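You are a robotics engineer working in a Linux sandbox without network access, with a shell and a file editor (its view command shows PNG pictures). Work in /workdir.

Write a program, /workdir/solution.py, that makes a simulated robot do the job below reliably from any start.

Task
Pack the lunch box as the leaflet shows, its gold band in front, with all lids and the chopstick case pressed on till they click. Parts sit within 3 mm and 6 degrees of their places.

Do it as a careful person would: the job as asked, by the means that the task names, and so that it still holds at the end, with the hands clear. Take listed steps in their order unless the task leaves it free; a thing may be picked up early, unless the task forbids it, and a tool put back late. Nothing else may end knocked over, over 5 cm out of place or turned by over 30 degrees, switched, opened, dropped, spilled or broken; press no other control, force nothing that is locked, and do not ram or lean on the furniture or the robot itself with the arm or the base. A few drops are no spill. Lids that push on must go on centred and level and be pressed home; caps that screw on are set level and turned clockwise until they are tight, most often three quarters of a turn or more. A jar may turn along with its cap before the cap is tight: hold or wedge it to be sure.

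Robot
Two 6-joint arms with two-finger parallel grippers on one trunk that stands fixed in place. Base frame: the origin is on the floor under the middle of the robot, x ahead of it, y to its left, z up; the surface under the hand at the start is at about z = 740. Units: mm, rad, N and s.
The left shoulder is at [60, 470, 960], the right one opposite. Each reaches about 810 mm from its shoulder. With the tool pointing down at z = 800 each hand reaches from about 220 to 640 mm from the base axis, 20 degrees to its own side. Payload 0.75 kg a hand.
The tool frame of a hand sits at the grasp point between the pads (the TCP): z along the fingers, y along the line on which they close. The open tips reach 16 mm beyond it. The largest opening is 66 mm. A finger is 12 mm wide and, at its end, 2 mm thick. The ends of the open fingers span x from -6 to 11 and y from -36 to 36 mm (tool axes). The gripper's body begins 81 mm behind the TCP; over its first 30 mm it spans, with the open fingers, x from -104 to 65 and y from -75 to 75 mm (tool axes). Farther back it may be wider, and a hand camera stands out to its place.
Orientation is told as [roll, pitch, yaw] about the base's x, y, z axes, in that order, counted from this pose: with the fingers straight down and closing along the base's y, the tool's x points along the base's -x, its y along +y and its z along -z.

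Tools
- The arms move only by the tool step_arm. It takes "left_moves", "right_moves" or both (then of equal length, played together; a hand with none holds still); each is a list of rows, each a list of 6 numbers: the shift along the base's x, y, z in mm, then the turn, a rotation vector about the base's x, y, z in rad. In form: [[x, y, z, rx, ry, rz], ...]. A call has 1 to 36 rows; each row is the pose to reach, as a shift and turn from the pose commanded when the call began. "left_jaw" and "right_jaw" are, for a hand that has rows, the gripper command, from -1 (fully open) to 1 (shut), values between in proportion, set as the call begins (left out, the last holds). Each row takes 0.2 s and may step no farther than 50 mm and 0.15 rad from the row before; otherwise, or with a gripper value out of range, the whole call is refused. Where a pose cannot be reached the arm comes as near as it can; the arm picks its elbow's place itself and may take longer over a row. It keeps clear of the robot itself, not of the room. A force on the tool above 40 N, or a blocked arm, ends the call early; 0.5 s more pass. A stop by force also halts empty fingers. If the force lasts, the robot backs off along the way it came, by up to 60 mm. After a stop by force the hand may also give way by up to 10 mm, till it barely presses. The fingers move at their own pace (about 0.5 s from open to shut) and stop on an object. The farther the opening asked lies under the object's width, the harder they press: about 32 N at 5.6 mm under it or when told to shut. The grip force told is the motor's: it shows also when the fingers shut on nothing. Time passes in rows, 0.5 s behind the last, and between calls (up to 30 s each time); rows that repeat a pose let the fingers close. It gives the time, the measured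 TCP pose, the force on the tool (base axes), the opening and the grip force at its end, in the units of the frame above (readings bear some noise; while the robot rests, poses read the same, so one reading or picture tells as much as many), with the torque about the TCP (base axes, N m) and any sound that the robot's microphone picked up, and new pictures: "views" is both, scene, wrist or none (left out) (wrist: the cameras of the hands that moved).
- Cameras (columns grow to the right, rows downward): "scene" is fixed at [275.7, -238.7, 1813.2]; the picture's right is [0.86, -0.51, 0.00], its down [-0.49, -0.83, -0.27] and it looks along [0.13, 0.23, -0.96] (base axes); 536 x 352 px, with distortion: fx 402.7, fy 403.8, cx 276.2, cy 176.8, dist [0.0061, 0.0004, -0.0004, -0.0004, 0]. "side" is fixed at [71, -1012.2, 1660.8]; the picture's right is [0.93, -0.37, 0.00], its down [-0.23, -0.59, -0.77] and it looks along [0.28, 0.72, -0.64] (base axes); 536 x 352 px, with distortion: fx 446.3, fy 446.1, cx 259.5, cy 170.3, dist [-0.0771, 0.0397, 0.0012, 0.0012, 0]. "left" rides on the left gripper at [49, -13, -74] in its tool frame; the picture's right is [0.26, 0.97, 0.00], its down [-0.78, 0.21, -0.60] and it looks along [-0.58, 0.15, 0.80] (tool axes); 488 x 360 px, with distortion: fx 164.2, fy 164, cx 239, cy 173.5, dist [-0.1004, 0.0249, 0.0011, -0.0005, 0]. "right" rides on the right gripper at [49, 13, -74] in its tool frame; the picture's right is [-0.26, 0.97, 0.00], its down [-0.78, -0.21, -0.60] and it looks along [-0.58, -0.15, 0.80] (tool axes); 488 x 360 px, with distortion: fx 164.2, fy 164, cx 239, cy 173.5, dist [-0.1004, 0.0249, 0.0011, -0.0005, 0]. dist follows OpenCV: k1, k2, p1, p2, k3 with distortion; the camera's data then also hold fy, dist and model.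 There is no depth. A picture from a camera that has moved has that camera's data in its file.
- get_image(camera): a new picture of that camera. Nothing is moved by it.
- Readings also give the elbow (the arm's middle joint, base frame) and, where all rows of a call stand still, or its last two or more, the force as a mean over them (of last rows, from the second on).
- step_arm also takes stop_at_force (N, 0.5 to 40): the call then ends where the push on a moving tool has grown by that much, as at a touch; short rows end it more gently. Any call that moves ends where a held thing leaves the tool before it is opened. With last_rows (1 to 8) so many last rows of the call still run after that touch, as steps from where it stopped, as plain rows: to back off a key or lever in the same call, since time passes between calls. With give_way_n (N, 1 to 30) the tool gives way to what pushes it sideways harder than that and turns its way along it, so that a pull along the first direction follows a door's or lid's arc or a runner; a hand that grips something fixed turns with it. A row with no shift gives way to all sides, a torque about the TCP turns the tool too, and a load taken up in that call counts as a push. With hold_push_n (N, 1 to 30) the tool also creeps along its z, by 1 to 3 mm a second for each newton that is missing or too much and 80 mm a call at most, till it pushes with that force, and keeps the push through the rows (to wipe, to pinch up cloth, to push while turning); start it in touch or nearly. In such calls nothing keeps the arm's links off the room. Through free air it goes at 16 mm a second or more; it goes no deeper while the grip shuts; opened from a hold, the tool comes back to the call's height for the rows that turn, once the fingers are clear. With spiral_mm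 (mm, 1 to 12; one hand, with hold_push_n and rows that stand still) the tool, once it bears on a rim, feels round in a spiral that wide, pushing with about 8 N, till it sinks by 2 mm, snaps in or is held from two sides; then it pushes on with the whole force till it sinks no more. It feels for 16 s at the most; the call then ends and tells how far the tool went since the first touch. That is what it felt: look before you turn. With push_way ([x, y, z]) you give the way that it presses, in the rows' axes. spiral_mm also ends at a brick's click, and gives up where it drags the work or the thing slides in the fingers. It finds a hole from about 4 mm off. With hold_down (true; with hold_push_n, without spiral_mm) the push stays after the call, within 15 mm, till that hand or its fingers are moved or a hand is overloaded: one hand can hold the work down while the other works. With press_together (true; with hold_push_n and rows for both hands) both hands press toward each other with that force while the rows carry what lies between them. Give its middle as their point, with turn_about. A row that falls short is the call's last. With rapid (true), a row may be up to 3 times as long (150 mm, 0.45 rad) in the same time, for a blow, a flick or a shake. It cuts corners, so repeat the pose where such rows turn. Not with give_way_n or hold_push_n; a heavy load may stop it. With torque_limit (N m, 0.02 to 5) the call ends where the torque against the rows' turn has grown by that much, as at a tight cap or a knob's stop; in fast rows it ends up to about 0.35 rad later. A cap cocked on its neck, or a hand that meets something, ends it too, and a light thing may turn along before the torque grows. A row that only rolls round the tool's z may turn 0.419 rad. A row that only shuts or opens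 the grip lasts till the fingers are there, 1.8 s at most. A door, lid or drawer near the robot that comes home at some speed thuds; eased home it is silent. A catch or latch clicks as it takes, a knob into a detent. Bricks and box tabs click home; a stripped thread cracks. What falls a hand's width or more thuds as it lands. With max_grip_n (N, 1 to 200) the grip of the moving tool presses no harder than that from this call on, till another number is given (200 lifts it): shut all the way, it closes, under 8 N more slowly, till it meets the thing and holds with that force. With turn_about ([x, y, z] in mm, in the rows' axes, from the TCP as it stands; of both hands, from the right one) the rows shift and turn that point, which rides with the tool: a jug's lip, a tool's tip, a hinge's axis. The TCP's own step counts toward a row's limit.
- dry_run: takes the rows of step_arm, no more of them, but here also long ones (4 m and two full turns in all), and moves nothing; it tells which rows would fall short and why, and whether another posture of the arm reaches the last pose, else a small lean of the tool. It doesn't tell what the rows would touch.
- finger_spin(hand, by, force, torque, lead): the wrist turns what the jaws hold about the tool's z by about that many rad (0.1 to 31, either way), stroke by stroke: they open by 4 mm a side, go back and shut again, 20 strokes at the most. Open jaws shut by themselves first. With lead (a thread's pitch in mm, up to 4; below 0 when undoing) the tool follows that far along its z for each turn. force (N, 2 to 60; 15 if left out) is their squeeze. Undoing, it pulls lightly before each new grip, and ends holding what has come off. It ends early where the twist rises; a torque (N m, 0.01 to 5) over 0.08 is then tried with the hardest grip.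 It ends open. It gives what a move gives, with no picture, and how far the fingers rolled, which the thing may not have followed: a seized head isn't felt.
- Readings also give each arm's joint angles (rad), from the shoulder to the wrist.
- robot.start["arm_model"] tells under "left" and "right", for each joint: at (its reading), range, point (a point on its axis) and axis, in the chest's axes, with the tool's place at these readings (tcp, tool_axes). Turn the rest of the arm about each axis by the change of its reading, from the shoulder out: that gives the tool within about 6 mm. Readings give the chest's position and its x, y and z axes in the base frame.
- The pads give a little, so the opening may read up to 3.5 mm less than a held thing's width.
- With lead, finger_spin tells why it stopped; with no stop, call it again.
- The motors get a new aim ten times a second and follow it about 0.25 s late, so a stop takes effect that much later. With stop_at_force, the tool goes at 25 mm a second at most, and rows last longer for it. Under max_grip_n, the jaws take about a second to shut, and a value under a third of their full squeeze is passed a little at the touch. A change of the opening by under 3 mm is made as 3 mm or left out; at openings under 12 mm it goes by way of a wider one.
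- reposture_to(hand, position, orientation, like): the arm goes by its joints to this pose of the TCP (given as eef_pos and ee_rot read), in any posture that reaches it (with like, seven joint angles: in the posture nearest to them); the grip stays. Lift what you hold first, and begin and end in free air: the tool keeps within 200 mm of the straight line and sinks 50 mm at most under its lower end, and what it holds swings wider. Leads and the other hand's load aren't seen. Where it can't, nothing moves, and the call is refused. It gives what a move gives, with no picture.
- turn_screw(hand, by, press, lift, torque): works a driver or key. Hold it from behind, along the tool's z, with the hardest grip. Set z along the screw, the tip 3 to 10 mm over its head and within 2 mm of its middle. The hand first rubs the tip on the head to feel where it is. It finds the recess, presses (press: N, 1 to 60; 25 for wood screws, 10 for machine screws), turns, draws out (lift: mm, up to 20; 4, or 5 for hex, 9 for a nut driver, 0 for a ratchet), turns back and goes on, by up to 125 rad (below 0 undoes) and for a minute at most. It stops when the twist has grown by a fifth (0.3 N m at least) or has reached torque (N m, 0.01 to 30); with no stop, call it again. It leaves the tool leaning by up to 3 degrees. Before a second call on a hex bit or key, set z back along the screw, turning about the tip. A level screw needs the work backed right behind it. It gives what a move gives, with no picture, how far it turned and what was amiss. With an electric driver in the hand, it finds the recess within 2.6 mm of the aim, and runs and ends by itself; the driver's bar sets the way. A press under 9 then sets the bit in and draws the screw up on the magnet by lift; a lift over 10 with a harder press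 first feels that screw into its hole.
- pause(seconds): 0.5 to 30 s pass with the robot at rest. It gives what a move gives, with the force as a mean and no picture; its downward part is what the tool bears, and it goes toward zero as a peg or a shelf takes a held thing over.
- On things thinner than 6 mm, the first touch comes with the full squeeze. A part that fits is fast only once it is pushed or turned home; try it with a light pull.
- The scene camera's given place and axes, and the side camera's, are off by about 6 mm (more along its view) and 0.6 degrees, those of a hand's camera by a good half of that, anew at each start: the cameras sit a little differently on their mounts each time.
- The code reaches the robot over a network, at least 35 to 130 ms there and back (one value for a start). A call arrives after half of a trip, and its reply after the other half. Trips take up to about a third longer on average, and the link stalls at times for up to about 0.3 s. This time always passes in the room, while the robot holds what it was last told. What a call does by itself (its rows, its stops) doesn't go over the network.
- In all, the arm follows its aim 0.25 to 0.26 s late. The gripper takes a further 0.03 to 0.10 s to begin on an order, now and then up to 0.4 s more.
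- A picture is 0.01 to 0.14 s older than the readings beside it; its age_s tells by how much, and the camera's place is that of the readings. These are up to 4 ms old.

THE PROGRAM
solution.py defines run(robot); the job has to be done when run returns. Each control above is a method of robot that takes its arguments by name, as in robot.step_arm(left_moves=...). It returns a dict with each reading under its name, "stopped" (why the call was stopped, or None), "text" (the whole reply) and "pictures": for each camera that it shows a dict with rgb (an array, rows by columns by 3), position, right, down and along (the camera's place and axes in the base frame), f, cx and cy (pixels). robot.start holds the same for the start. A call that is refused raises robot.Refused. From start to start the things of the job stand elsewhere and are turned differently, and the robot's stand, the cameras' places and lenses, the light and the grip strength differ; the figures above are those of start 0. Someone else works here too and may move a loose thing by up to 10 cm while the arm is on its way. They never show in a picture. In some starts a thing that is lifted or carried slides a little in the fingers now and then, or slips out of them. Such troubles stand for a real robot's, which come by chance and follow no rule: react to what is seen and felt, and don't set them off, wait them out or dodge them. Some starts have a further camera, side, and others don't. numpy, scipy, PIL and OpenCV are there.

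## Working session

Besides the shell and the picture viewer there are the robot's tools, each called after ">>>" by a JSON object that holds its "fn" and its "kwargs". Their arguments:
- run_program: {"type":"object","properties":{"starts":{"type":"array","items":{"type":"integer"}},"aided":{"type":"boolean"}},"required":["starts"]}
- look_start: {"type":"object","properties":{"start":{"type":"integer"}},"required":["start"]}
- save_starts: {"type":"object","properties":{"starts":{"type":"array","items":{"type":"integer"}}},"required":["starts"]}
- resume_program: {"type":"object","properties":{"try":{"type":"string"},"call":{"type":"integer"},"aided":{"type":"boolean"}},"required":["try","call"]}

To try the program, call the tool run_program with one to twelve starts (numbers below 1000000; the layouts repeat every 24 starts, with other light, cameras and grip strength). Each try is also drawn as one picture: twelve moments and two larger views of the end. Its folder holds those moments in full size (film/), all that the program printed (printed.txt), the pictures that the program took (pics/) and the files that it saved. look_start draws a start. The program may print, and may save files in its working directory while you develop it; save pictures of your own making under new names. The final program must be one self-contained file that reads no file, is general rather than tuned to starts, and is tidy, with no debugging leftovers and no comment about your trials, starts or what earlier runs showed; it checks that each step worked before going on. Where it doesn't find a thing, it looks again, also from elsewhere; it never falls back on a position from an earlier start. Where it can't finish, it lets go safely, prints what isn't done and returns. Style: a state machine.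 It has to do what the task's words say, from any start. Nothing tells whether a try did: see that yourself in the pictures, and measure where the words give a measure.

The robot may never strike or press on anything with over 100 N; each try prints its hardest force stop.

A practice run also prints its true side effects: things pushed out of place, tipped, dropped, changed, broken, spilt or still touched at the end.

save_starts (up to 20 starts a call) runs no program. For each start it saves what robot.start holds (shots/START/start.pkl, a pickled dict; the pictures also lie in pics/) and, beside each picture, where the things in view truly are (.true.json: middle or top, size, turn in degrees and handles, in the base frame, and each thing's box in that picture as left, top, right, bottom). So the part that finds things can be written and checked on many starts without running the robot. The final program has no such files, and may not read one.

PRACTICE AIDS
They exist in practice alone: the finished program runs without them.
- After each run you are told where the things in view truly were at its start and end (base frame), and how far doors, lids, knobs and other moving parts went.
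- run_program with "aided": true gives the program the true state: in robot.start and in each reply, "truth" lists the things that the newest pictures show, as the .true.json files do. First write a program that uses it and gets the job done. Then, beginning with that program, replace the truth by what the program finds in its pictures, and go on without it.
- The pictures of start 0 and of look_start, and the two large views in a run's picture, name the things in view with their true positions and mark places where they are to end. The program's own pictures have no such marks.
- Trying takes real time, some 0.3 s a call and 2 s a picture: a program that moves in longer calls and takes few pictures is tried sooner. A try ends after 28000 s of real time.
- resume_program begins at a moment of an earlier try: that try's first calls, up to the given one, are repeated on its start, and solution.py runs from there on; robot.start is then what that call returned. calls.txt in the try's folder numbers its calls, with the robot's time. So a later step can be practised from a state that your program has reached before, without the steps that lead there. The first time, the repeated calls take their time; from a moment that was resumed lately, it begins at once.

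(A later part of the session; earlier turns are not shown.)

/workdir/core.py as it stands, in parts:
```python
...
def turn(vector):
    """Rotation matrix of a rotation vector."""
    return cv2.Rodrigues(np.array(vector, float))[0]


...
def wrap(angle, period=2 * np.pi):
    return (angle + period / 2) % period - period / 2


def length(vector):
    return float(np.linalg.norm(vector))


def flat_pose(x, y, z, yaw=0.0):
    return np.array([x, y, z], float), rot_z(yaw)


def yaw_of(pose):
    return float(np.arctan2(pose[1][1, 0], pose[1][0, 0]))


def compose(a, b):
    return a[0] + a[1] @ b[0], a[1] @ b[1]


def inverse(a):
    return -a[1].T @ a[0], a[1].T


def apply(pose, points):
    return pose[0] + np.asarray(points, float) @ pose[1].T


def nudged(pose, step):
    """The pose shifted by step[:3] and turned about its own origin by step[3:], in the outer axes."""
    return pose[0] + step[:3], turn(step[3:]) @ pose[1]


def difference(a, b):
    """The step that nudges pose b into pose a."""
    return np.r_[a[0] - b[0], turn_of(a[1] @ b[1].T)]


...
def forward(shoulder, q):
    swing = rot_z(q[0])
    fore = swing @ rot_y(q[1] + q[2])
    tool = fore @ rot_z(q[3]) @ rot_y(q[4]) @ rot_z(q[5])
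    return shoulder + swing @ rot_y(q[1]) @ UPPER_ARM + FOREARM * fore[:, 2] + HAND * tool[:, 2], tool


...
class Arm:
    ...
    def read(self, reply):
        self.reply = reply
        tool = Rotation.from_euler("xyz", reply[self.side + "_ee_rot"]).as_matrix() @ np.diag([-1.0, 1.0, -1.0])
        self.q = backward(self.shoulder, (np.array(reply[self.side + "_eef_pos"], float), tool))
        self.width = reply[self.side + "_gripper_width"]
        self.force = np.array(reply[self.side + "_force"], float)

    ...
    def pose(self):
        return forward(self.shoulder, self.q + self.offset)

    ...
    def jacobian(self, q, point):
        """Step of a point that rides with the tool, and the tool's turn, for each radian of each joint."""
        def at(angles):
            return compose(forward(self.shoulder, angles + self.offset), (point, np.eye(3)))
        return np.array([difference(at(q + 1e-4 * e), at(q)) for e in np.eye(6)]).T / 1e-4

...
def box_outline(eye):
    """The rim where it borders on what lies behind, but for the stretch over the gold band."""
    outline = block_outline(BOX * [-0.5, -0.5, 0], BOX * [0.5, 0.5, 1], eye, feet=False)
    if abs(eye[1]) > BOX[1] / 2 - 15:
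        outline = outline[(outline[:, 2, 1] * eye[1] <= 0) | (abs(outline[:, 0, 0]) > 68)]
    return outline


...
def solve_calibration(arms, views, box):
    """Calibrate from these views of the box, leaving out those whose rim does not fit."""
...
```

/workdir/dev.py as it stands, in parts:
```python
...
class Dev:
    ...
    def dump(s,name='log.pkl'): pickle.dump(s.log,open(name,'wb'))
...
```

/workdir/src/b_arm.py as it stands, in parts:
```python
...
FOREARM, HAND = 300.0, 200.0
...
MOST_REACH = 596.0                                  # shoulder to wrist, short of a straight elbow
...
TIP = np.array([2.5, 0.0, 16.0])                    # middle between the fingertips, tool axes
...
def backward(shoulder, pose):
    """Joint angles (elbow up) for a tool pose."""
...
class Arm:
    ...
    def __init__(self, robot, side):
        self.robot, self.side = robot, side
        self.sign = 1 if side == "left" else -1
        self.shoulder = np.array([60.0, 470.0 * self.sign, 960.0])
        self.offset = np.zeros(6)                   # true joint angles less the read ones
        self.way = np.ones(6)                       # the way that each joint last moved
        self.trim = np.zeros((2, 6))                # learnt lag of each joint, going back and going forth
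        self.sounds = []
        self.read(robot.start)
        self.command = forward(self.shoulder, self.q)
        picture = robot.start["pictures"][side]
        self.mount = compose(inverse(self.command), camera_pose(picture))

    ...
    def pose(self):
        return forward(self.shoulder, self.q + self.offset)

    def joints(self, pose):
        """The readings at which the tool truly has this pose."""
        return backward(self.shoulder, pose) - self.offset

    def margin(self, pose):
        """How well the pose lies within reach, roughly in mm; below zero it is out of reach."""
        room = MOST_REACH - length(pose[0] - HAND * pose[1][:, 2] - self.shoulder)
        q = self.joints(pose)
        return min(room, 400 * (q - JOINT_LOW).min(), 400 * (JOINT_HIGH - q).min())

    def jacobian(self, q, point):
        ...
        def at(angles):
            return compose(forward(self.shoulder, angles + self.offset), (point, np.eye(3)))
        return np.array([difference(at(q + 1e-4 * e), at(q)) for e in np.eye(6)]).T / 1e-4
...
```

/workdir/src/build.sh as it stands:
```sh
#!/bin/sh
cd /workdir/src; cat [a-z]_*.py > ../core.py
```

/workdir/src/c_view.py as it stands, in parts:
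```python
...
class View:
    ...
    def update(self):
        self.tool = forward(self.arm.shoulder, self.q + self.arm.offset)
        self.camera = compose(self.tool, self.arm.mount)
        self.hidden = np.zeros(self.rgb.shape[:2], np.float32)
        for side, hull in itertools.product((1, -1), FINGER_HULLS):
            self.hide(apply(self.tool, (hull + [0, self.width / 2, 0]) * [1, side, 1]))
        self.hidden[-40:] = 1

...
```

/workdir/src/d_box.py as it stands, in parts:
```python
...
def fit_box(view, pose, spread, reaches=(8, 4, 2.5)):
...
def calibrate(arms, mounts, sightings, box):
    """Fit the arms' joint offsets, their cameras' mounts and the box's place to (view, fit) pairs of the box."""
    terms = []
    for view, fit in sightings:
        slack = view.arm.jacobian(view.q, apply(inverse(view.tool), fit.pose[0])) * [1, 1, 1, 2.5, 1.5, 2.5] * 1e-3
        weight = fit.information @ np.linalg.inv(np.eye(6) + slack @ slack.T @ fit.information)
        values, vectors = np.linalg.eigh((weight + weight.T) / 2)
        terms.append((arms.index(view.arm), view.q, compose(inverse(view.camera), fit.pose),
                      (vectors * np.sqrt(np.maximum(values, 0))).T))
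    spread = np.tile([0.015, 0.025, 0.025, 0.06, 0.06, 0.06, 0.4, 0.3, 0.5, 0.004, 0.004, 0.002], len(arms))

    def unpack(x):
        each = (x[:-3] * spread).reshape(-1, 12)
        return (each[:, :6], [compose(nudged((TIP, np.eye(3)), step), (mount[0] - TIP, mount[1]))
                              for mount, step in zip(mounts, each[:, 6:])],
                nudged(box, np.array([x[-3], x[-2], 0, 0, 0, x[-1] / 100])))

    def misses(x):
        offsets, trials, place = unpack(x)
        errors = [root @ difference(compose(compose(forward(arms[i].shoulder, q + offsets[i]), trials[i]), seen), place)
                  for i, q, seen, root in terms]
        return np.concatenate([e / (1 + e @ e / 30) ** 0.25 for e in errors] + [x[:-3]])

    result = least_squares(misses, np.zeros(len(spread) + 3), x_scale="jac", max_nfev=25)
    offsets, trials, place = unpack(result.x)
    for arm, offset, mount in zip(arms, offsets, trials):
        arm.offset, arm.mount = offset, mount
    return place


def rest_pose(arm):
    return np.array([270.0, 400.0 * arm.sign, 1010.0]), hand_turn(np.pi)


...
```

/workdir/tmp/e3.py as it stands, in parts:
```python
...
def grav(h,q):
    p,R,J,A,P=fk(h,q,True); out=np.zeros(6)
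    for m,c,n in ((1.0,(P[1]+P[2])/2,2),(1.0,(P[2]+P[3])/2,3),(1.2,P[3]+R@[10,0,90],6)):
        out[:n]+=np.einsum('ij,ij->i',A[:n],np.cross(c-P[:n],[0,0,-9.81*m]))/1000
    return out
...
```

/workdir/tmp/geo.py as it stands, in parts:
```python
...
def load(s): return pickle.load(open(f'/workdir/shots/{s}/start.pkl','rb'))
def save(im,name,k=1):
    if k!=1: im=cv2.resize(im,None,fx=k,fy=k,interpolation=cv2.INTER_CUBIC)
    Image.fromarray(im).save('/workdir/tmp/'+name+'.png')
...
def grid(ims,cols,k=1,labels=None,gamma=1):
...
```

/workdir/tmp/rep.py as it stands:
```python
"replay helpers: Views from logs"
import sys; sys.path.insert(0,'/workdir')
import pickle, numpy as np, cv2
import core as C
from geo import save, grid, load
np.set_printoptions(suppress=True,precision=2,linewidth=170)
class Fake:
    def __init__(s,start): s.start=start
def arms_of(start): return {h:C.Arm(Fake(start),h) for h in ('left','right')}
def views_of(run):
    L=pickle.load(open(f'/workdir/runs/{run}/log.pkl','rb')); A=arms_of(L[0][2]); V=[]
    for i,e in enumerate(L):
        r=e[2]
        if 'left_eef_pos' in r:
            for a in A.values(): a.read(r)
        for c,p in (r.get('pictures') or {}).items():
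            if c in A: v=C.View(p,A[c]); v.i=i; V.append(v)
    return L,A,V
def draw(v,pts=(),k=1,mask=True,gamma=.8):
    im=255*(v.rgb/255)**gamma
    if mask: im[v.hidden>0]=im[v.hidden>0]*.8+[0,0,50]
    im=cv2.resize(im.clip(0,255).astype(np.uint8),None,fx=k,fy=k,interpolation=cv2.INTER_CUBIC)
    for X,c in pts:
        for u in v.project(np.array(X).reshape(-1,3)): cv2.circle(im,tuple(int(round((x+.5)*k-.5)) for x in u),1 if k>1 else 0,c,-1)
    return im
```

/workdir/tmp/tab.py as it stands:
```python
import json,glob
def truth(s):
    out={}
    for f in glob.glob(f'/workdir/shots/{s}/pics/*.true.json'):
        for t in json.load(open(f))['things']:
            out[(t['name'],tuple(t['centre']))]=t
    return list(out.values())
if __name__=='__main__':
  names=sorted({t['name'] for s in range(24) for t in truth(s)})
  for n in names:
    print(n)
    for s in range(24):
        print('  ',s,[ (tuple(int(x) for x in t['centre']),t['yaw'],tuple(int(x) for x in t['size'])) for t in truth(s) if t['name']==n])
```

>>> {"fn": "run_program", "kwargs": {"starts": [0,9,23]}}

```text
start 0: the program ran to its end; ended at 168 s after 129 calls; force stops 0; side effects: none; picture: runs/011_start0/film.png
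truly, at the start (base frame, mm): lunch box middle [584.0, -17.0, 767.0], turned -100.0 degrees; long divider middle [622.0, 242.0, 767.0], turned -97.0 degrees; short divider middle [575.0, 248.0, 767.0], turned -97.0 degrees; small croquette middle [383.0, 315.0, 757.0], turned -86.0 degrees; small croquette middle [463.0, 321.0, 757.0], turned -86.0 degrees; chicken bite middle [388.0, 247.0, 760.0], turned -86.0 degrees; chicken bite middle [468.0, 252.0, 760.0], turned -86.0 degrees; rice roll slice middle [393.0, 180.0, 755.0], turned -86.0 degrees; rice roll slice middle [472.0, 185.0, 755.0], turned -86.0 degrees; kimchi cup middle [367.0, 88.0, 754.0], turned -178.0 degrees; kimchi cup middle [402.0, 16.0, 754.0], turned 44.0 degrees; cup lid middle [421.0, -73.0, 745.0], turned -17.0 degrees; cup lid middle [346.0, -79.0, 745.0], turned -79.0 degrees; lunch box lid middle [601.0, -294.0, 757.0], turned -90.0 degrees; chopstick case middle [433.0, -329.0, 749.0], turned -97.0 degrees; steel food tray middle [428.0, 250.0, 745.0], turned -86.0 degrees
truly, at the end (base frame, mm): lunch box middle [584.0, -17.0, 767.0], turned -100.0 degrees; long divider middle [622.0, 242.0, 767.0], turned -97.0 degrees; short divider middle [575.0, 248.0, 767.0], turned -97.0 degrees; small croquette middle [383.0, 315.0, 757.0], turned -86.0 degrees; small croquette middle [463.0, 321.0, 757.0], turned -86.0 degrees; chicken bite middle [388.0, 247.0, 760.0], turned -86.0 degrees; chicken bite middle [468.0, 252.0, 760.0], turned -86.0 degrees; rice roll slice middle [393.0, 180.0, 755.0], turned -86.0 degrees; rice roll slice middle [472.0, 185.0, 755.0], turned -86.0 degrees; kimchi cup middle [367.0, 88.0, 754.0], turned -178.0 degrees; kimchi cup middle [402.0,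 16.0, 754.0], turned 44.0 degrees; cup lid middle [421.0, -73.0, 745.0], turned -17.0 degrees; cup lid middle [346.0, -79.0, 745.0], turned -79.0 degrees; lunch box lid middle [601.0, -294.0, 757.0], turned -90.0 degrees; chopstick case middle [433.0, -329.0, 749.0], turned -97.0 degrees; steel food tray middle [428.0, 250.0, 745.0], turned -86.0 degrees
truly, parts that move: pizza box left lid wing turns from 90 (shut) to 0 (open) degrees: 0 at the start, 0 to 0 on the way, 0 at the end; pizza box lid flap turns from 90 (shut) to 0 (open) degrees: 0 at the start, 0 to 0 on the way, 0 at the end

start 9: the program ran to its end; ended at 187 s after 139 calls; force stops 0; side effects: none; picture: runs/011_start9/film.png
truly, at the start (base frame, mm): lunch box middle [448.0, 20.0, 767.0], turned -90.0 degrees; long divider middle [515.0, 282.0, 767.0], turned -82.0 degrees; short divider middle [468.0, 276.0, 767.0], turned -82.0 degrees; small croquette middle [269.0, 342.0, 757.0], turned -83.0 degrees; small croquette middle [349.0, 352.0, 757.0], turned -83.0 degrees; chicken bite middle [279.0, 274.0, 760.0], turned -83.0 degrees; chicken bite middle [358.0, 284.0, 760.0], turned -83.0 degrees; rice roll slice middle [287.0, 207.0, 755.0], turned -83.0 degrees; rice roll slice middle [367.0, 217.0, 755.0], turned -83.0 degrees; kimchi cup middle [592.0, 98.0, 754.0], turned 165.0 degrees; kimchi cup middle [233.0, -200.0, 754.0], turned 63.0 degrees; cup lid middle [282.0, -30.0, 745.0], turned 63.0 degrees; cup lid middle [298.0, -124.0, 745.0], turned 149.0 degrees; lunch box lid middle [487.0, -251.0, 757.0], turned -88.0 degrees; chopstick case middle [317.0, -275.0, 749.0], turned -77.0 degrees; divider holder middle [491.0, 279.0, 747.0],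 turned -82.0 degrees
truly, at the end (base frame, mm): lunch box middle [448.0, 20.0, 767.0], turned -90.0 degrees; long divider middle [515.0, 282.0, 767.0], turned -82.0 degrees; short divider middle [468.0, 276.0, 767.0], turned -82.0 degrees; small croquette middle [269.0, 342.0, 757.0], turned -83.0 degrees; small croquette middle [349.0, 352.0, 757.0], turned -83.0 degrees; chicken bite middle [279.0, 274.0, 760.0], turned -83.0 degrees; chicken bite middle [358.0, 284.0, 760.0], turned -83.0 degrees; rice roll slice middle [287.0, 207.0, 755.0], turned -83.0 degrees; rice roll slice middle [367.0, 217.0, 755.0], turned -83.0 degrees; kimchi cup middle [592.0, 98.0, 754.0], turned 165.0 degrees; kimchi cup middle [233.0, -200.0, 754.0], turned 63.0 degrees; cup lid middle [282.0, -30.0, 745.0], turned 63.0 degrees; cup lid middle [298.0, -124.0, 745.0], turned 149.0 degrees; lunch box lid middle [487.0, -251.0, 757.0], turned -88.0 degrees; chopstick case middle [317.0, -275.0, 749.0], turned -77.0 degrees; steel food tray middle [318.0, 280.0, 745.0], turned -83.0 degrees
truly, parts that move: pizza box left lid wing turns from 90 (shut) to 0 (open) degrees: 0 at the start, 0 to 0 on the way, 0 at the end; pizza box lid flap turns from 90 (shut) to 0 (open) degrees: 0 at the start, 0 to 0 on the way, 0 at the end

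start 23: the program ran to its end; ended at 170 s after 126 calls; force stops 0; side effects: none; picture: runs/011_start23/film.png
truly, at the start (base frame, mm): lunch box middle [595.0, -36.0, 767.0], turned -5.0 degrees; long divider middle [642.0, 230.0, 767.0], turned -76.0 degrees; short divider middle [596.0, 219.0, 767.0], turned -76.0 degrees; small croquette middle [402.0, 294.0, 757.0], turned -96.0 degrees; small croquette middle [481.0, 286.0, 757.0], turned -96.0 degrees; chicken bite middle [395.0, 226.0, 760.0], turned -96.0 degrees; chicken bite middle [474.0, 217.0, 760.0], turned -96.0 degrees; rice roll slice middle [387.0, 159.0, 755.0], turned -96.0 degrees; rice roll slice middle [466.0, 150.0, 755.0], turned -96.0 degrees; kimchi cup middle [410.0, 57.0, 754.0], turned 1.0 degrees; kimchi cup middle [409.0, -15.0, 754.0], turned -69.0 degrees; cup lid middle [400.0, -83.0, 745.0], turned -87.0 degrees; cup lid middle [399.0, -163.0, 745.0], turned -109.0 degrees; lunch box lid middle [597.0, -309.0, 757.0], turned 180.0 degrees; chopstick case middle [415.0, -363.0, 749.0], turned -89.0 degrees; steel food tray middle [434.0, 222.0, 745.0], turned -96.0 degrees
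truly, at the end (base frame, mm): lunch box middle [595.0, -36.0, 767.0], turned -5.0 degrees; long divider middle [642.0, 230.0, 767.0], turned -76.0 degrees; short divider middle [596.0, 219.0, 767.0], turned -76.0 degrees; small croquette middle [402.0, 294.0, 757.0], turned -96.0 degrees; small croquette middle [481.0, 286.0, 757.0], turned -96.0 degrees; chicken bite middle [395.0, 226.0, 760.0], turned -96.0 degrees; chicken bite middle [474.0, 217.0, 760.0], turned -96.0 degrees; rice roll slice middle [387.0, 159.0, 755.0], turned -96.0 degrees; rice roll slice middle [466.0, 150.0, 755.0], turned -96.0 degrees; kimchi cup middle [410.0, 57.0, 754.0], turned 1.0 degrees; kimchi cup middle [409.0, -15.0, 754.0], turned -69.0 degrees; cup lid middle [400.0, -83.0, 745.0], turned -87.0 degrees; cup lid middle [399.0, -163.0, 745.0], turned -109.0 degrees; lunch box lid middle [597.0, -309.0, 757.0], turned 180.0 degrees; chopstick case middle [415.0, -363.0, 749.0], turned -89.0 degrees; pizza box left lid wing middle [412.0, -577.0, 741.0], turned to 0.0 degrees (shut 90.0, open 0.0)
truly, parts that move: pizza box left lid wing turns from 90 (shut) to 0 (open) degrees: 0 at the start, 0 to 0 on the way, 0 at the end; pizza box lid flap turns from 90 (shut) to 0 (open) degrees: 0 at the start, 0 to 0 on the way, 0 at the end
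```

```bash
cd /workdir; cat runs/011_*/dbg.txt; cd tmp; python - <<'E'
s=open('rep.py').read()
s=s.replace("V=[]\n    for i,e","V=[]\n    try:\n        X=pickle.load(open(f'/workdir/runs/{run}/extra.pkl','rb'))\n        for a,(o,m) in zip(A.values(),X['cal']): a.offset,a.mount=o,m\n        A['left'].X=X\n    except (FileNotFoundError,KeyError): pass\n    for i,e")
open('rep.py','w').write(s)
E
cat > t1.py <<'E'
from rep import *
L,A,V=views_of('011_start0'); box=A['left'].X['box']
save(grid([draw(v,[(C.apply(box,C.box_outline(C.apply(C.inverse(box),v.camera[0]))[:,0]),(0,255,0))]) for v in V[2:13:2]+V[14:24:3]+V[-6:]],4),'a')
E
python t1.py
```

```text
[70 98s] [592.3 -13.1 740. ] 81.09250933231473 [array([-2.9,  1.4, -7.6, 33. , -9.8, 82.4]), array([ 13.5,  -4.6,  -6.8, -19.4, -42.7,  -5.3])]
[88 122s] [-1.4  0.1 -3.   7.2  0.3 -8.4] False 8 [ 0.8 -0.9  0.3  6.6  5.2  3.2]
[93 126s] [-0.2  1.4 -1.4  4.   4.  -5.1] True 4 [-0.2 -0.  -1.4  8.9  4.4 -3.8]
[98 131s] [-0.   0.8  1.1 -2.6 -0.6  6.7] True 4 [-0.4  0.  -0.6  4.1  4.1  0.9]
[102 134s] [-0.2  1.1  0.6  3.3  1.2 -3.6] True 3 [-0.1 -0.3  0.4 -3.8  0.5  1.2]
[102 134s] [[ 1.4 -1.5 -2.3 -0.5 -2.2  1.3]
 [-2.   1.3 -0.2 -1.8 -1.7  1. ]]
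[119 156s] [-1.8  0.4 -1.3 -5.9  2.6  7.6] True 6 [-0.3  0.1  1.3 -0.9  2.6  4.6]
[120 157s] [ 0.2 -0.4 -0.7 -5.7 -1.3  2.4] True 0 [ 0.2 -0.4 -0.7 -5.7 -1.3  2.4]
[123 160s] [ 3.  -2.6 -1.  -2.5 -2.6 -5.2] True 2 [ 0.4 -0.1 -1.4 -4.5 -1.6  3.7]
[128 164s] [-2.1  0.6  2.4  8.1  3.  -4.4] True 4 [ 0.1 -0.3 -0.1 -2.9 -3.8  0.7]
[128 164s] [[ 0.7 -1.1 -6.7 -2.5 -1.5  0.4]
 [ 0.3  3.6 -1.3  1.5  3.   1.5]]
[70 100s] [595.3 -40.9 740. ] -4.47464439802817 [array([ 14.4,  -4.8,   0.2, -54.5,  -6.1,  50.1]), array([-18.3, -13.9,  16.6,  28.2,   3.6, -48.7])]
[88 124s] [-1.8 -0.2 -0.8  8.7  3.1 -8.6] True 8 [ 0.4  0.2  0.1 -2.1 -0.4 -1.1]
[92 128s] [ 2.2  0.6 -0.5 -2.1 -1.6  0.5] True 3 [ 0.1  0.2 -0.4  7.6  6.  -2.1]
[95 131s] [ 0.7 -0.4  0.9  4.9  0.6  1.3] True 2 [-0.  -0.3 -1.2  0.8  3.1 -0.2]
[98 134s] [ 0.6  0.3 -0.2  0.1 -3.9 -0.7] True 2 [ 0.3 -0.4  0.3  2.7  3.3 -1. ]
[98 134s] [[-1.9  1.7 -2.1 -0.7 -3.1 -4.8]
 [-1.7 -1.2  4.6 -1.8 -1.5  0.6]]
[111 153s] [ 0.2  0.6 -1.3  0.9 -1.6  8.1] True 2 [ 0.   0.7 -0.5 -3.8  7.7  1.4]
[116 158s] [ 2.6  0.9  1.   0.3 -2.9  3. ] True 4 [ 0.4 -0.3 -0.8 -7.6  2.5  1. ]
[121 162s] [ 1.5  0.4 -1.4 -1.2 -2.3 -2.9] True 4 [ 0.2 -0.  -1.  -7.7  4.9  4.3]
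[125 166s] [ 2.3 -1.4  0.3  3.8 -2.3 -1.2] True 3 [ 0.3 -0.3  0.1  1.9  2.9 -4.1]
[125 166s] [[ 4.3  0.5 -0.2  1.3 -2.5  3.9]
 [ 2.3 -5.4  4.9  1.2  0.9  1.8]]
[74 110s] [444.1  24.7 740. ] 90.67950912779952 [array([-12.2,  -2.5,  -2.2,  58.8,  42.3, -37.8]), array([  4.5,  -5.9,   7.3,  12.2, -11.4,  -4.2])]
[87 130s] [-0.8  0.9 -2.3  3.3  4.8 -4.9] True 3 [-0.2  0.5  0.8 -0.9 -1.4 -1.6]
[96 138s] [ 1.4 -0.3 -0.8 -3.5 -0.3  2.6] False 8 [ 0.4  0.3 -1.3 13.9  7.8  3.4]
[103 144s] [-0.2 -1.1  0.6 -5.1  1.7 -5.7] True 6 [-0.4 -0.2 -0.8  7.2  8.  -2.4]
[106 147s] [-0.6 -0.4 -1.8  2.8  5.3 -1.2] True 2 [ 0.4 -0.1  0.5  1.7 -1.7 -2.7]
[106 147s] [[ 1.  -1.8 -4.5 -1.2  4.  -0.4]
 [-2.7 -3.4  2.   0.3  1.4 -0.6]]
[125 171s] [-0.2  1.6 -0.3  0.6 -4.4  6.3] True 8 [ 0.3 -0.4  1.5  0.6 -2.4  1.3]
[132 177s] [ 0.5  1.   0.5  2.7 -3.8 -0.7] True 6 [ 0.6 -0.2 -1.1 -3.3  3.2 -0.8]
[136 181s] [ 1.4 -0.2  0.9  2.7 -0.4  3.5] True 3 [ 0.4 -0.3 -0.3 -0.3 -2.3 -3.5]
[138 184s] [1.1 1.7 1.7 2.6 2.  5. ] True 1 [ 0.5  0.1 -0.6  0.6  4.  -1.1]
[138 184s] [[ 1.2 -0.5 -7.8 -0.2 -0.1 -0.6]
 [-1.3 -3.5  3.   1.7  4.7  0.5]]
```

View /workdir/tmp/a.png

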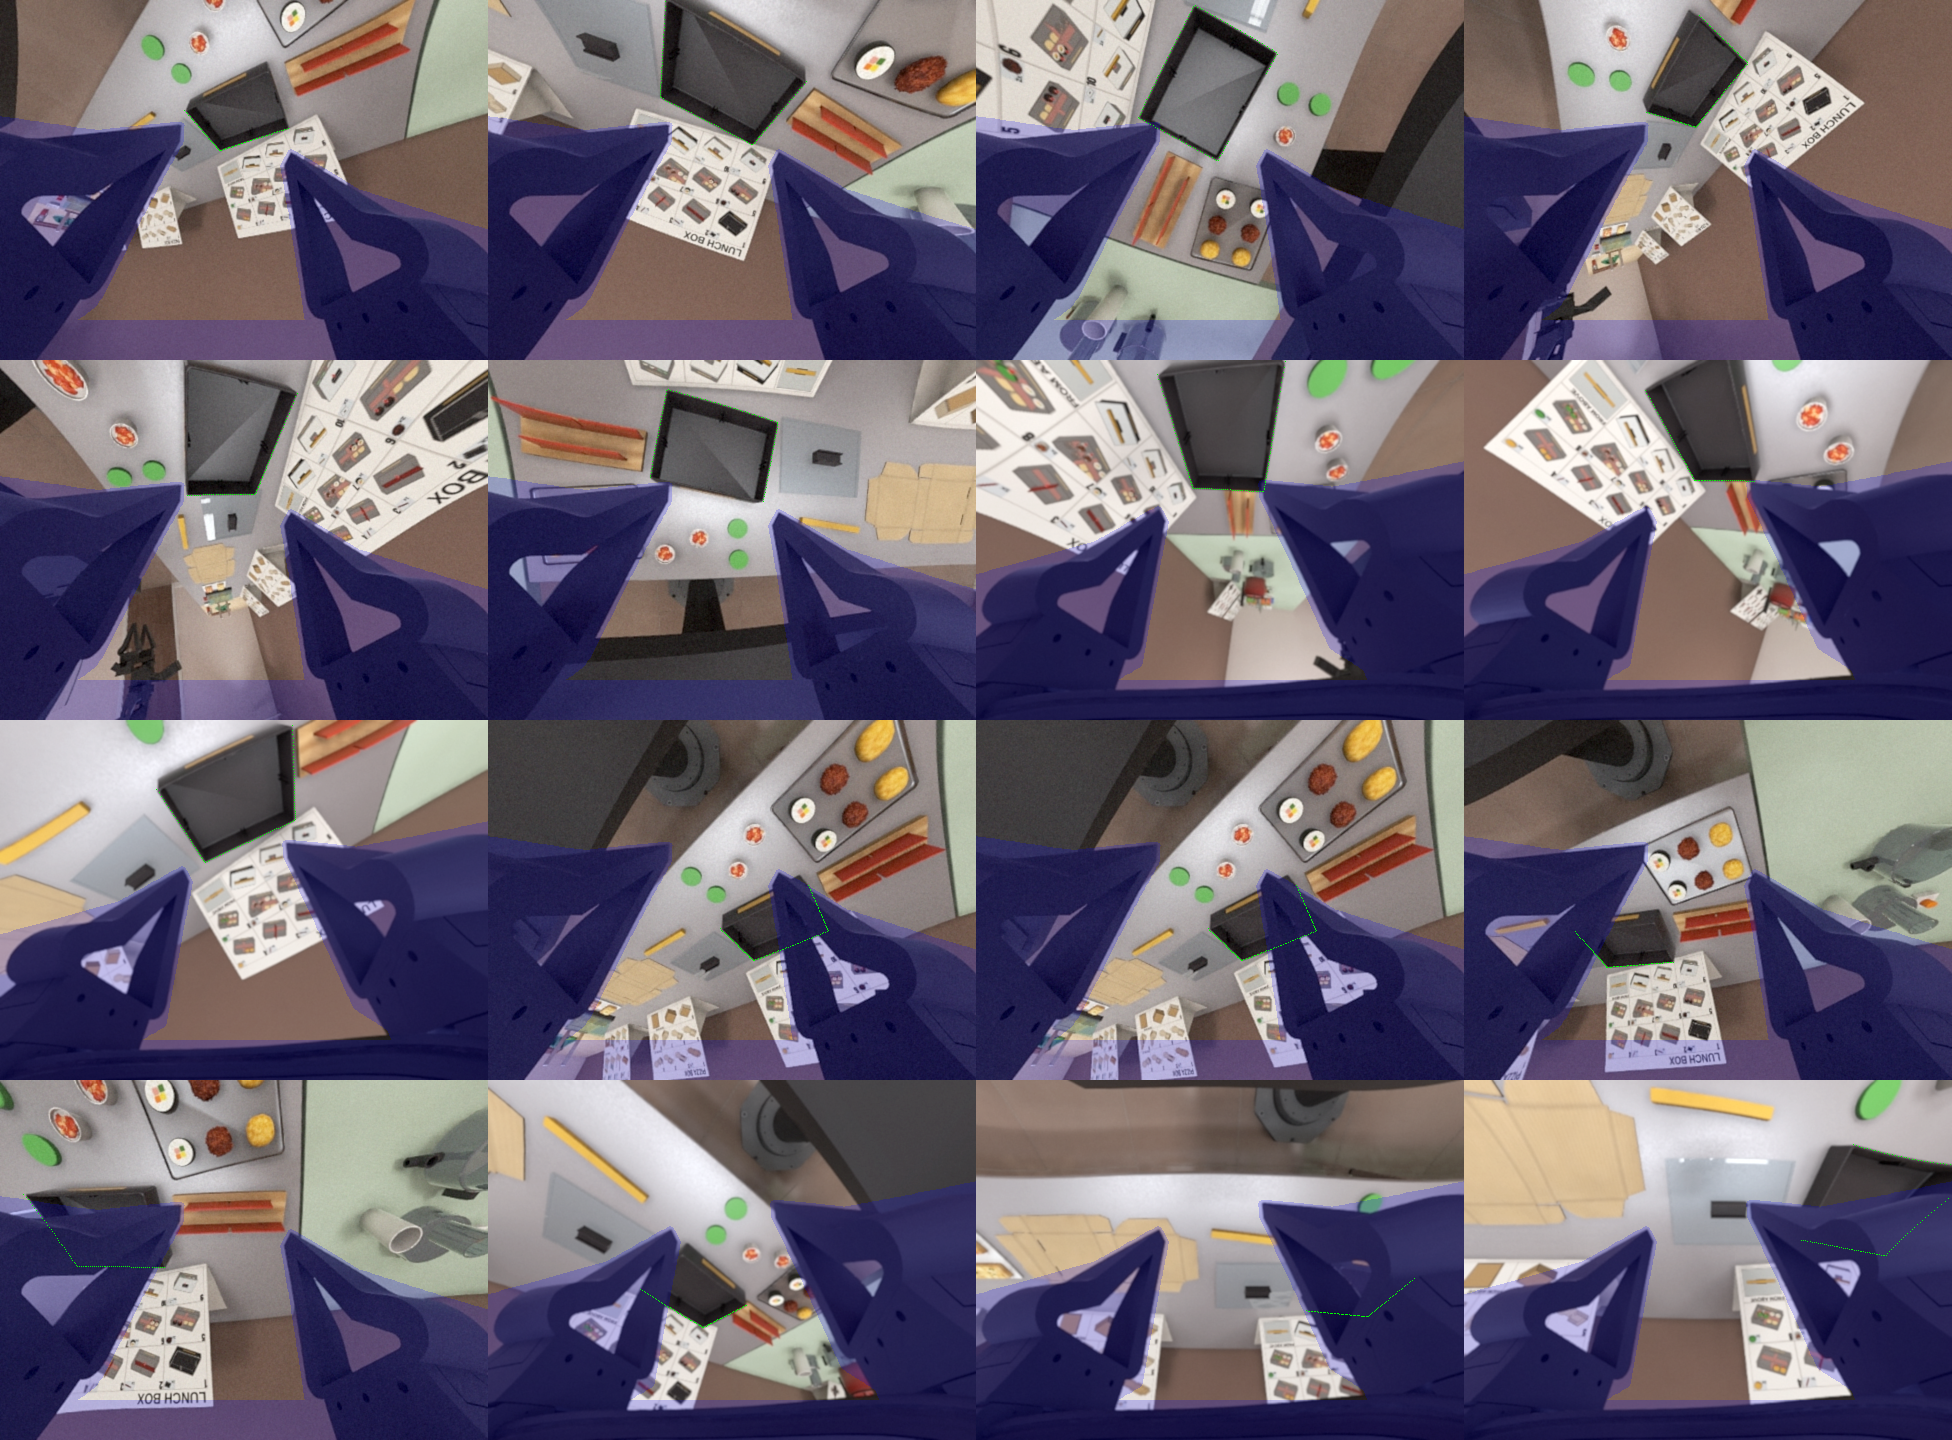

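```bash
cd /workdir/tmp; cat > t2.py <<'E'
from rep import *
import sys
from tab import truth
orig=C.least_squares
def ls(f,x0,**k):
    r=orig(f,x0,**k); sd=np.sqrt(np.diag(np.linalg.inv(r.jac.T@r.jac))); 
    if ls.n%3==2: print(' nfev',r.nfev,'cost',round(r.cost,1),'n',(len(r.fun)-24)//6,'sd box',sd[-3:],'x',r.x[:12],r.x[12:24]); print('  ',np.linalg.norm(r.fun[:-24].reshape(-1,6),axis=1))
    ls.n+=1
    return r
ls.n=0; C.least_squares=ls
for run in sys.argv[1:]:
    L,A,V=views_of(run); X=A['left'].X; arms=list(A.values()); t=[t for t in truth(int(run.split('start')[1])%24) if t['name']=='lunch box'][0]
    W=[v for v in V if v.i<len(L)][3:23]; N=arms_of(L[0][2])
    for h,a in A.items(): a.offset=np.zeros(6); a.mount=N[h].mount
    for v in W: v.update()
    box=C.solve_calibration(arms,W,C.nudged(X['box'],np.array([15,-10,0,0,0,.05])))
    print(run,box[0][:2]-t['centre'][:2],C.wrap(np.degrees(C.yaw_of(box))-t['yaw'],180),[a.offset*1000 for a in arms])
E
python t2.py 011_start0 011_start9 011_start23
```

```text
 nfev 12 cost 35.4 n 20 sd box [1.21 1.37 0.44] x [-0.19  0.06 -0.31  0.55 -0.16  1.37  0.8   0.03  0.01  0.92 -0.07  0.05] [ 0.9  -0.18 -0.27 -0.32 -0.71 -0.09  0.7   0.68 -0.25  0.29 -0.38 -0.01]
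   [0.58 2.06 1.57 1.92 0.71 1.97 0.4  0.55 0.99 1.06 2.83 1.93 2.21 1.38 1.   0.78 2.23 1.88 1.99 3.72]
011_start0 [8.25 3.89] 1.092976562607305 [array([-2.86,  1.38, -7.64, 32.97, -9.76, 82.41]), array([ 13.5 ,  -4.62,  -6.85, -19.39, -42.66,  -5.32])]
 nfev 11 cost 25.4 n 20 sd box [1.03 0.88 0.51] x [-0.77 -0.1  -0.09  0.98  0.7  -0.62  1.45 -0.06 -0.36 -0.04 -0.84 -0.02] [ 0.28 -0.19  0.21  0.21 -0.18 -0.09  1.36  0.3  -0.06 -0.02  0.03 -0.01]
   [2.26 1.86 1.49 1.93 2.01 0.4  1.1  1.06 1.38 0.98 0.98 1.42 1.21 1.01 0.86 1.38 0.99 1.46 1.43 2.46]
011_start9 [-3.6   4.99] 0.6948905629678848 [array([-11.56,  -2.56,  -2.22,  58.82,  42.29, -37.35]), array([  4.17,  -4.65,   5.36,  12.52, -10.96,  -5.33])]
 nfev 13 cost 131.5 n 18 sd box [1.3  1.59 0.4 ] x [ 0.96 -0.19  0.01 -0.91 -0.1   0.83  0.79  0.02  0.38 -0.12 -0.06  0.03] [-1.22 -0.55  0.65  0.47  0.06 -0.81 -0.13 -0.88 -0.1   0.06 -0.33 -0.01]
   [0.63 1.11 4.79 1.96 0.8  0.79 1.42 6.04 1.56 4.89 2.71 9.86 1.49 2.7  1.88 2.4  5.69 2.35]
011_start23 [ 0.31 -4.9 ] 0.5272630249033341 [array([ 14.41,  -4.85,   0.23, -54.46,  -6.06,  50.1 ]), array([-18.35, -13.74,  16.32,  28.28,   3.74, -48.76])]
```

```bash
cd /workdir/tmp; cat > t3.py <<'E'
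from rep import *
import sys
from tab import truth
from e3 import grav
from scipy.optimize import least_squares
import os
def getS(run):
    L,A,V=views_of(run); arms=list(A.values()); t=[t for t in truth(int(run.split('start')[1])%24) if t['name']=='lunch box'][0]
    N=arms_of(L[0][2]); W=V[3:23] if run[:3]!='008' else V[2:]
    for h,a in A.items(): a.offset=np.zeros(6); a.mount=N[h].mount
    for v in W: v.update()
    tb=C.flat_pose(*t['centre'][:2],740,np.radians(t['yaw'])); keep={}
    o=C.calibrate
    def cal(arms,m,s,b): keep['m']=m; keep['s']=[(v.arm.side,v.q,C.compose(C.inverse(v.camera),f.pose),f.information,v.arm.jacobian(v.q,C.apply(C.inverse(v.tool),f.pose[0])),f.support,f.count) for v,f in s]; return o(arms,m,s,b)
    C.calibrate=cal; C.solve_calibration(arms,W,tb); C.calibrate=o
    return tb,dict(zip(A,keep['m'])),keep['s']
D=pickle.load(open('t3.pkl','rb')) if os.path.exists('t3.pkl') else {}
for run in sys.argv[1:]:
    if run not in D: D[run]=getS(run); pickle.dump(D,open('t3.pkl','wb'))
for run in sys.argv[1:]:
  tb,M,S=D[run]
  for h in ('left','right'):
    T=[]
    for s,q,seen,H,J,su,co in S:
        if s!=h: continue
        sl=J*[1,1,1,2.5,1.5,2.5]*1e-3; W=H@np.linalg.inv(np.eye(6)+sl@sl.T@H); e,v=np.linalg.eigh((W+W.T)/2); T.append((q,seen,(v*np.sqrt(e.clip(0))).T,grav(h,q)))
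    sh=np.array([60,470*(1 if h=='left' else -1),960.])
    def go(name,sag=0,play=0,base=0,tool=0):
        sp=np.r_[15,25,25,60,60,60,.4,.3,.5,4,4,2,.3,.3,5,np.array([0,2,4,15,15,30])*sag,np.array([0,0,0,4,4,4])*play,np.array([5,5,5,5,5])*base,np.ones(3)*tool*10]
        def res(x,each=0):
            y=x*sp; m=C.compose(C.nudged((C.TIP+y[32:35],np.eye(3)),y[6:12]*[1,1,1,1e-3,1e-3,1e-3]),(M[h][0]-C.TIP,M[h][1])); pl=C.nudged(tb,np.r_[y[12:14],0,0,0,y[14]*1e-3]); B=(sh+y[27:30],C.turn([y[30]*1e-3,y[31]*1e-3,0]))
            E=[r@C.difference(C.compose(C.compose(C.compose(B,C.forward(0*sh,q+(y[:6]+y[15:21]*(g-[0,10,5,0,0,0])+y[21:27]*np.tanh(g/.05))*1e-3)),m),seen),pl) for q,seen,r,g in T]
            return E if each else np.concatenate([e/(1+e@e/30)**.25 for e in E]+[x])
        r=least_squares(res,np.zeros(35),max_nfev=20); y=r.x*sp
        print(f'{run} {h} {name} n{len(T)} cost {r.cost:.0f}',np.round(y[:6]),*[np.round(z,1) for z,on in ((y[6:12],name=='plain'),(y[16:21],sag),(y[24:27],play),(y[27:32],base),(y[32:],tool)) if on])
    go('plain');go('sag',1,1);go('base',0,0,1);go('tool',tool=1)
E
time python t3.py 011_start0 011_start9 011_start23 008_start9
```

```text
011_start0 left plain n10 cost 13 [-14.  -9.   7.  31. -12.  89.] [ 0.3 -0.  -0.1  2.9 -1.7  0.1]
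011_start0 left sag n10 cost 10 [-14. -13.  12.  31. -14.  90.] [ 1.2 -0.9  1.2 -0.   2.9] [ 0.9 -0.1  1.1]
011_start0 left base n10 cost 11 [-14.  -4.  -3.  31. -10.  88.] [-2.   1.7 -0.6  2.  -0.2]
011_start0 left tool n10 cost 11 [-13.  -2.   0.  30. -10.  90.] [ 1.4  0.1 -2. ]
011_start0 right plain n10 cost 48 [ 16. -28.  28. -19. -46.  10.] [ 0.2  0.  -0.5  1.5 -3.3  0. ]
011_start0 right sag n10 cost 35 [ 16. -37.  37. -19. -47.   9.] [ 2.8 -2.2  3.8 -6.6 -3.1] [ 1.8 -0.2 -1. ]
011_start0 right base n10 cost 27 [  9.  -4.  -3. -18. -44.   7.] [-10.2  -0.5   1.3  -4.8  -4.8]
011_start0 right tool n10 cost 40 [ 16.  -8.  10. -19. -44.  10.] [ 1.5  0.2 -7.3]
011_start9 left plain n10 cost 33 [-13.   9. -21.  59.  41. -27.] [ 0.3  0.  -0.1  0.3 -0.1 -0. ]
011_start9 left sag n10 cost 24 [-13.  16. -31.  59.  45. -28.] [-1.5  1.2 -2.1  8.  -4.4] [-0.9  0.8 -0.9]
011_start9 left base n10 cost 13 [-12.  -0.  -3.  58.  41. -28.] [ 4.  -4.5  1.6  0.7  0.2]
011_start9 left tool n10 cost 32 [-13.  12. -23.  59.  41. -28.] [ 0.8 -0.  -1.2]
011_start9 right plain n10 cost 14 [ -5.  -9.  11.  13. -11.  -5.] [ 0.6  0.1 -0.1  0.  -0.8 -0. ]
011_start9 right sag n10 cost 12 [ -5. -12.  16.  12. -13.  -4.] [ 0.9  0.3  0.1 -2.1 -4.3] [-0.1 -0.1 -1. ]
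011_start9 right base n10 cost 12 [ -5.  -3.   7.  14. -13.  -3.] [-1.  -1.1  1.2 -1.3 -3.7]
011_start9 right tool n10 cost 10 [ -5.  -2.   5.  12. -10.  -5.] [ 1.7  0.2 -1.9]
011_start23 left plain n10 cost 57 [ 19. -16.  17. -54.  -9.  54.] [ 0.3 -0.   0.1 -0.7 -1.4  0.1]
011_start23 left sag n10 cost 56 [ 19. -19.  22. -55. -11.  54.] [ 0.4 -0.3 -2.4 -1.   6.9] [ 0.2 -0.1  2.6]
011_start23 left base n10 cost 47 [  9.  -9.  -1. -52.  -3.  49.] [ 2.4  8.  -4.4 -4.5  2.4]
011_start23 left tool n10 cost 57 [ 19. -15.  16. -54.  -8.  54.] [ 0.9 -0.1  0. ]
011_start23 right plain n8 cost 78 [-11.  -5.   4.  25.   5. -30.] [-0.  -0.2  0.1 -0.3  0.1 -0. ]
011_start23 right sag n8 cost 76 [-11.  -3.   2.  25.   8. -30.] [-0.6 -0.1  0.2 -4.4 -2. ] [-2.6  0.  -0.8]
011_start23 right base n8 cost 77 [ -7.  -4.   8.  25.   5. -28.] [ 2.5 -1.3  0.5  2.3 -2. ]
011_start23 right tool n8 cost 75 [-11.  -7.   5.  26.   4. -30.] [-0.3 -2.   1. ]
008_start9 left plain n36 cost 66 [-12.  15. -27.  59.  47. -22.] [ 0.4 -0.2 -0.7 -1.5 -3.3 -0. ]
008_start9 left sag n36 cost 56 [-12.  17. -29.  59.  47. -22.] [-0.7 -3.9 -4.9  9.8  1.8] [ 0.2 -1.1  1. ]
008_start9 left base n36 cost 26 [-12.   3.  -9.  58.  44. -26.] [ 4.  -4.2  1.7  2.1  1.7]
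008_start9 left tool n36 cost 62 [-12.  18. -29.  59.  47. -23.] [ 0.6 -0.3 -1.9]
008_start9 right plain n36 cost 48 [ -5.  -6.  11.  12. -12.  -2.] [ 1.1 -0.1 -0.7 -0.2 -2.7  0. ]
008_start9 right sag n36 cost 44 [ -5.  -7.  12.  12. -12.  -3.] [ 0.4 -3.7 -0.5  1.4  4.1] [0.2 0.5 1.2]
008_start9 right base n36 cost 43 [ -4.  -1.  11.  15. -15.   1.] [ 0.5 -1.2  2.7 -1.5 -4.1]
008_start9 right tool n36 cost 39 [ -5.  -2.   8.  12. -12.  -2.] [ 1.4 -0.1 -2.1]
real	0m41.680s
user	0m44.821s
sys	0m0.337s
```

```bash
cd /workdir/src; python - <<'E'
s=open('b_arm.py').read()
s=s.replace('''        self.offset = np.zeros(6)                   # true joint angles less the read ones
''','''        self.base = self.shoulder, np.eye(3)        # where the shoulder truly is
        self.offset = np.zeros(6)                   # true joint angles less the read ones
''')
s=s.replace('''        return forward(self.shoulder, self.q + self.offset)

''','''        return self.pose_at(self.q)

    def pose_at(self, q):
        """Where the tool truly is at these readings."""
        return compose(self.base, forward(0.0, q + self.offset))

''')
s=s.replace("return backward(self.shoulder, pose) - self.offset","return backward(0.0, compose(inverse(self.base), pose)) - self.offset")
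s=s.replace("room = MOST_REACH - length(pose[0] - HAND * pose[1][:, 2] - self.shoulder)","room = MOST_REACH - length(pose[0] - HAND * pose[1][:, 2] - self.base[0])")
s=s.replace("compose(forward(self.shoulder, angles + self.offset), (point, np.eye(3)))","compose(self.pose_at(angles), (point, np.eye(3)))")
open('b_arm.py','w').write(s)
s=open('c_view.py').read()
s=s.replace("forward(self.arm.shoulder, self.q + self.arm.offset)","self.arm.pose_at(self.q)")
open('c_view.py','w').write(s)
s=open('d_box.py').read()
a=s.index("    spread = np.tile(");b=s.index("def rest_pose")
s=s[:a]+'''    spread = np.array([5, 5, 4, 0.003, 0.003, 0.012,                # the shoulder's pose
                       0, 0.008, 0.01, 0.06, 0.06, 0.06,            # the joints' offsets
                       0.4, 0.3, 0.5, 0.003, 0.003, 0.002])         # the camera's mount, about the fingertips

    def install(x):
        for arm, mount, part in zip(arms, mounts, x[:-3].reshape(len(arms), -1) * spread):
            arm.base = nudged((arm.shoulder, np.eye(3)), part[:6])
            arm.offset = part[6:12]
            arm.mount = compose(nudged((TIP, np.eye(3)), part[12:]), (mount[0] - TIP, mount[1]))
        return nudged(box, np.array([x[-3], x[-2], 0, 0, 0, x[-1] / 100]))

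    def misses(x):
        place = install(x)
        errors = [root @ difference(compose(compose(arm.pose_at(q), arm.mount), seen), place)
                  for arm, q, seen, root in terms]
        return np.concatenate([e / (1 + e @ e / 12) ** 0.35 for e in errors] + [x[:-3]])

    return install(least_squares(misses, np.zeros(len(arms) * len(spread) + 3), x_scale="jac", max_nfev=25).x)


'''+s[b:]
s=s.replace("terms.append((arms.index(view.arm), view.q, compose(inverse(view.camera), fit.pose),\n                      (vectors * np.sqrt(np.maximum(values, 0))).T))","terms.append((view.arm, view.q, compose(inverse(view.camera), fit.pose),\n                      (vectors * np.sqrt(np.maximum(values, 0))).T))")
open('d_box.py','w').write(s)
E
./build.sh; cd ../tmp; sed -i "s/for a,(o,m) in zip(A.values(),X\['cal'\]): a.offset,a.mount=o,m/for a,c in zip(A.values(),X['cal']):\n            a.offset,a.mount=c[:2]\n            if len(c)>2: a.base=c[2]/" rep.py
cat > t2.py <<'E'
from rep import *
import sys
from tab import truth
orig=C.least_squares
def ls(f,x0,**k):
    r=orig(f,x0,**k)
    if ls.n%3==2: print(' nfev',r.nfev,'cost',round(r.cost,1),np.linalg.norm(r.fun[:-36].reshape(-1,6),axis=1))
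    ls.n+=1
    return r
ls.n=0; C.least_squares=ls
for run in sys.argv[1:]:
    L,A,V=views_of(run); X=A['left'].X; arms=list(A.values()); t=[t for t in truth(int(run.split('start')[1])%24) if t['name']=='lunch box'][0]
    W=[v for v in V if v.i<len(L)][3:23]; N=arms_of(L[0][2])
    for h,a in A.items(): a.offset=np.zeros(6); a.mount=N[h].mount
    for v in W: v.update()
    box=C.solve_calibration(arms,W,C.nudged(X['box'],np.array([15,-10,0,0,0,.05])))
    print(run,box[0][:2]-t['centre'][:2],C.wrap(np.degrees(C.yaw_of(box))-t['yaw'],180),[(a.offset*1000,a.base[0]-a.shoulder) for a in arms])
    X['cal']=[(a.offset,a.mount,a.base) for a in arms]; X['box']=box; pickle.dump(X,open(f'../runs/{run}/extra.pkl','wb'))
ims=[]
for v in W:
    f=C.fit_box(v,box,[5,5,4,.02,.02,.02]); print(C.difference(f.pose,box)*[1,1,1,1e3,1e3,1e3],round(f.support,2),f.count)
    ims.append(draw(v,[(C.apply(box,C.box_outline(C.apply(C.inverse(box),v.camera[0]))[:,0]),(0,255,0))],k=1.3,mask=False)[:260,130:510])
save(grid(ims,5),'a')
E
python t2.py 011_start0 011_start9 011_start23
```

```text
 nfev 15 cost 29.0 [0.49 1.95 1.5  1.58 0.54 2.01 0.47 0.76 0.54 0.88 2.52 1.84 1.9  1.4  0.85 0.59 2.   1.77 1.65 3.07]
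011_start0 [9.5  3.02] 0.8819355061363581 [(array([  0.  ,  -1.22,  -3.7 ,  31.66, -10.85,  86.95]), array([ 1.09, -1.89,  0.1 ])), (array([ -0.  ,  -3.  ,  -5.35, -18.6 , -44.59,  -6.09]), array([-1.09,  1.89,  1.36]))]
 nfev 13 cost 21.8 [1.98 1.8  1.36 1.87 1.79 0.5  0.62 1.16 1.37 1.05 0.83 1.46 1.19 1.07 0.95 1.07 0.63 1.33 1.3  2.22]
011_start9 [-1.21  5.85] 0.7451521105593883 [(array([ -0.  ,  -0.63,  -1.5 ,  58.22,  40.17, -31.26]), array([-0.73, -1.77,  1.47])), (array([  0.  ,  -1.46,   4.21,  13.89, -11.74,  -9.33]), array([0.73, 1.77, 1.08]))]
 nfev 14 cost 63.3 [0.62 1.12 3.57 1.69 0.3  0.32 1.1  4.25 1.26 3.6  2.47 5.79 0.65 2.04 1.4  1.63 4.04 1.92]
011_start23 [-2.16 -3.1 ] 0.36501308473054905 [(array([  0.  ,  -5.44,  -2.17, -52.53,  -3.26,  47.6 ]), array([ 0.31,  4.7 , -1.44])), (array([ -0.  ,  -3.58,   3.3 ,  22.11,   7.15, -32.61]), array([-0.31, -4.7 ,  1.26]))]
[ 0.45  0.22  0.11  3.94  1.79 -1.18] 1.0 79
[ 0.97 -0.27 -0.43 -5.    7.88 -1.89] 1.0 93
[ 0.51  2.52  3.57 26.79  8.6  -5.55] 0.98 83
[-0.31  0.14 -1.72 -3.43  1.83 -1.  ] 0.99 112
[ 0.26 -0.05  0.17 -0.12  0.31  0.62] 1.0 78
[-0.4  -0.22 -0.14  0.99  0.6  -0.46] 0.99 78
[ 0.11 -1.06  0.15 -1.84 -0.39  1.68] 0.99 101
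[ 0.96  2.53  4.76 41.76 -3.97 -1.95] 1.0 103
[-0.54 -0.17 -0.68 -2.54 -1.46  1.96] 0.96 110
[ 1.69  1.39  1.05 32.27  2.52 -2.51] 0.99 89
[  1.3   -1.24   0.19  15.54 -11.21  -8.25] 0.99 78
[  0.12 -10.36   9.48  17.73 -17.63  -8.11] 0.96 109
[  0.25  -1.45   2.37 -24.51 -21.79  -9.13] 0.74 92
[  3.21  -0.13   3.2   16.76 -78.1   -9.74] 0.66 96
[ 0.05  0.32  0.17 -1.62  1.94 -0.89] 1.0 79
[  1.02  -0.91   0.05  12.08 -12.08  -6.28] 1.0 79
[-0.3   0.52  0.36 -1.33  5.88  1.09] 0.98 114
[ 0.09  0.5  -1.1   2.88 10.9   1.41] 1.0 120
[ -0.02  -1.47   2.73 -35.98  10.16   8.23] 0.78 85
[-0.4  -0.07 -1.49  2.75 -5.49  2.7 ] 1.0 113
```

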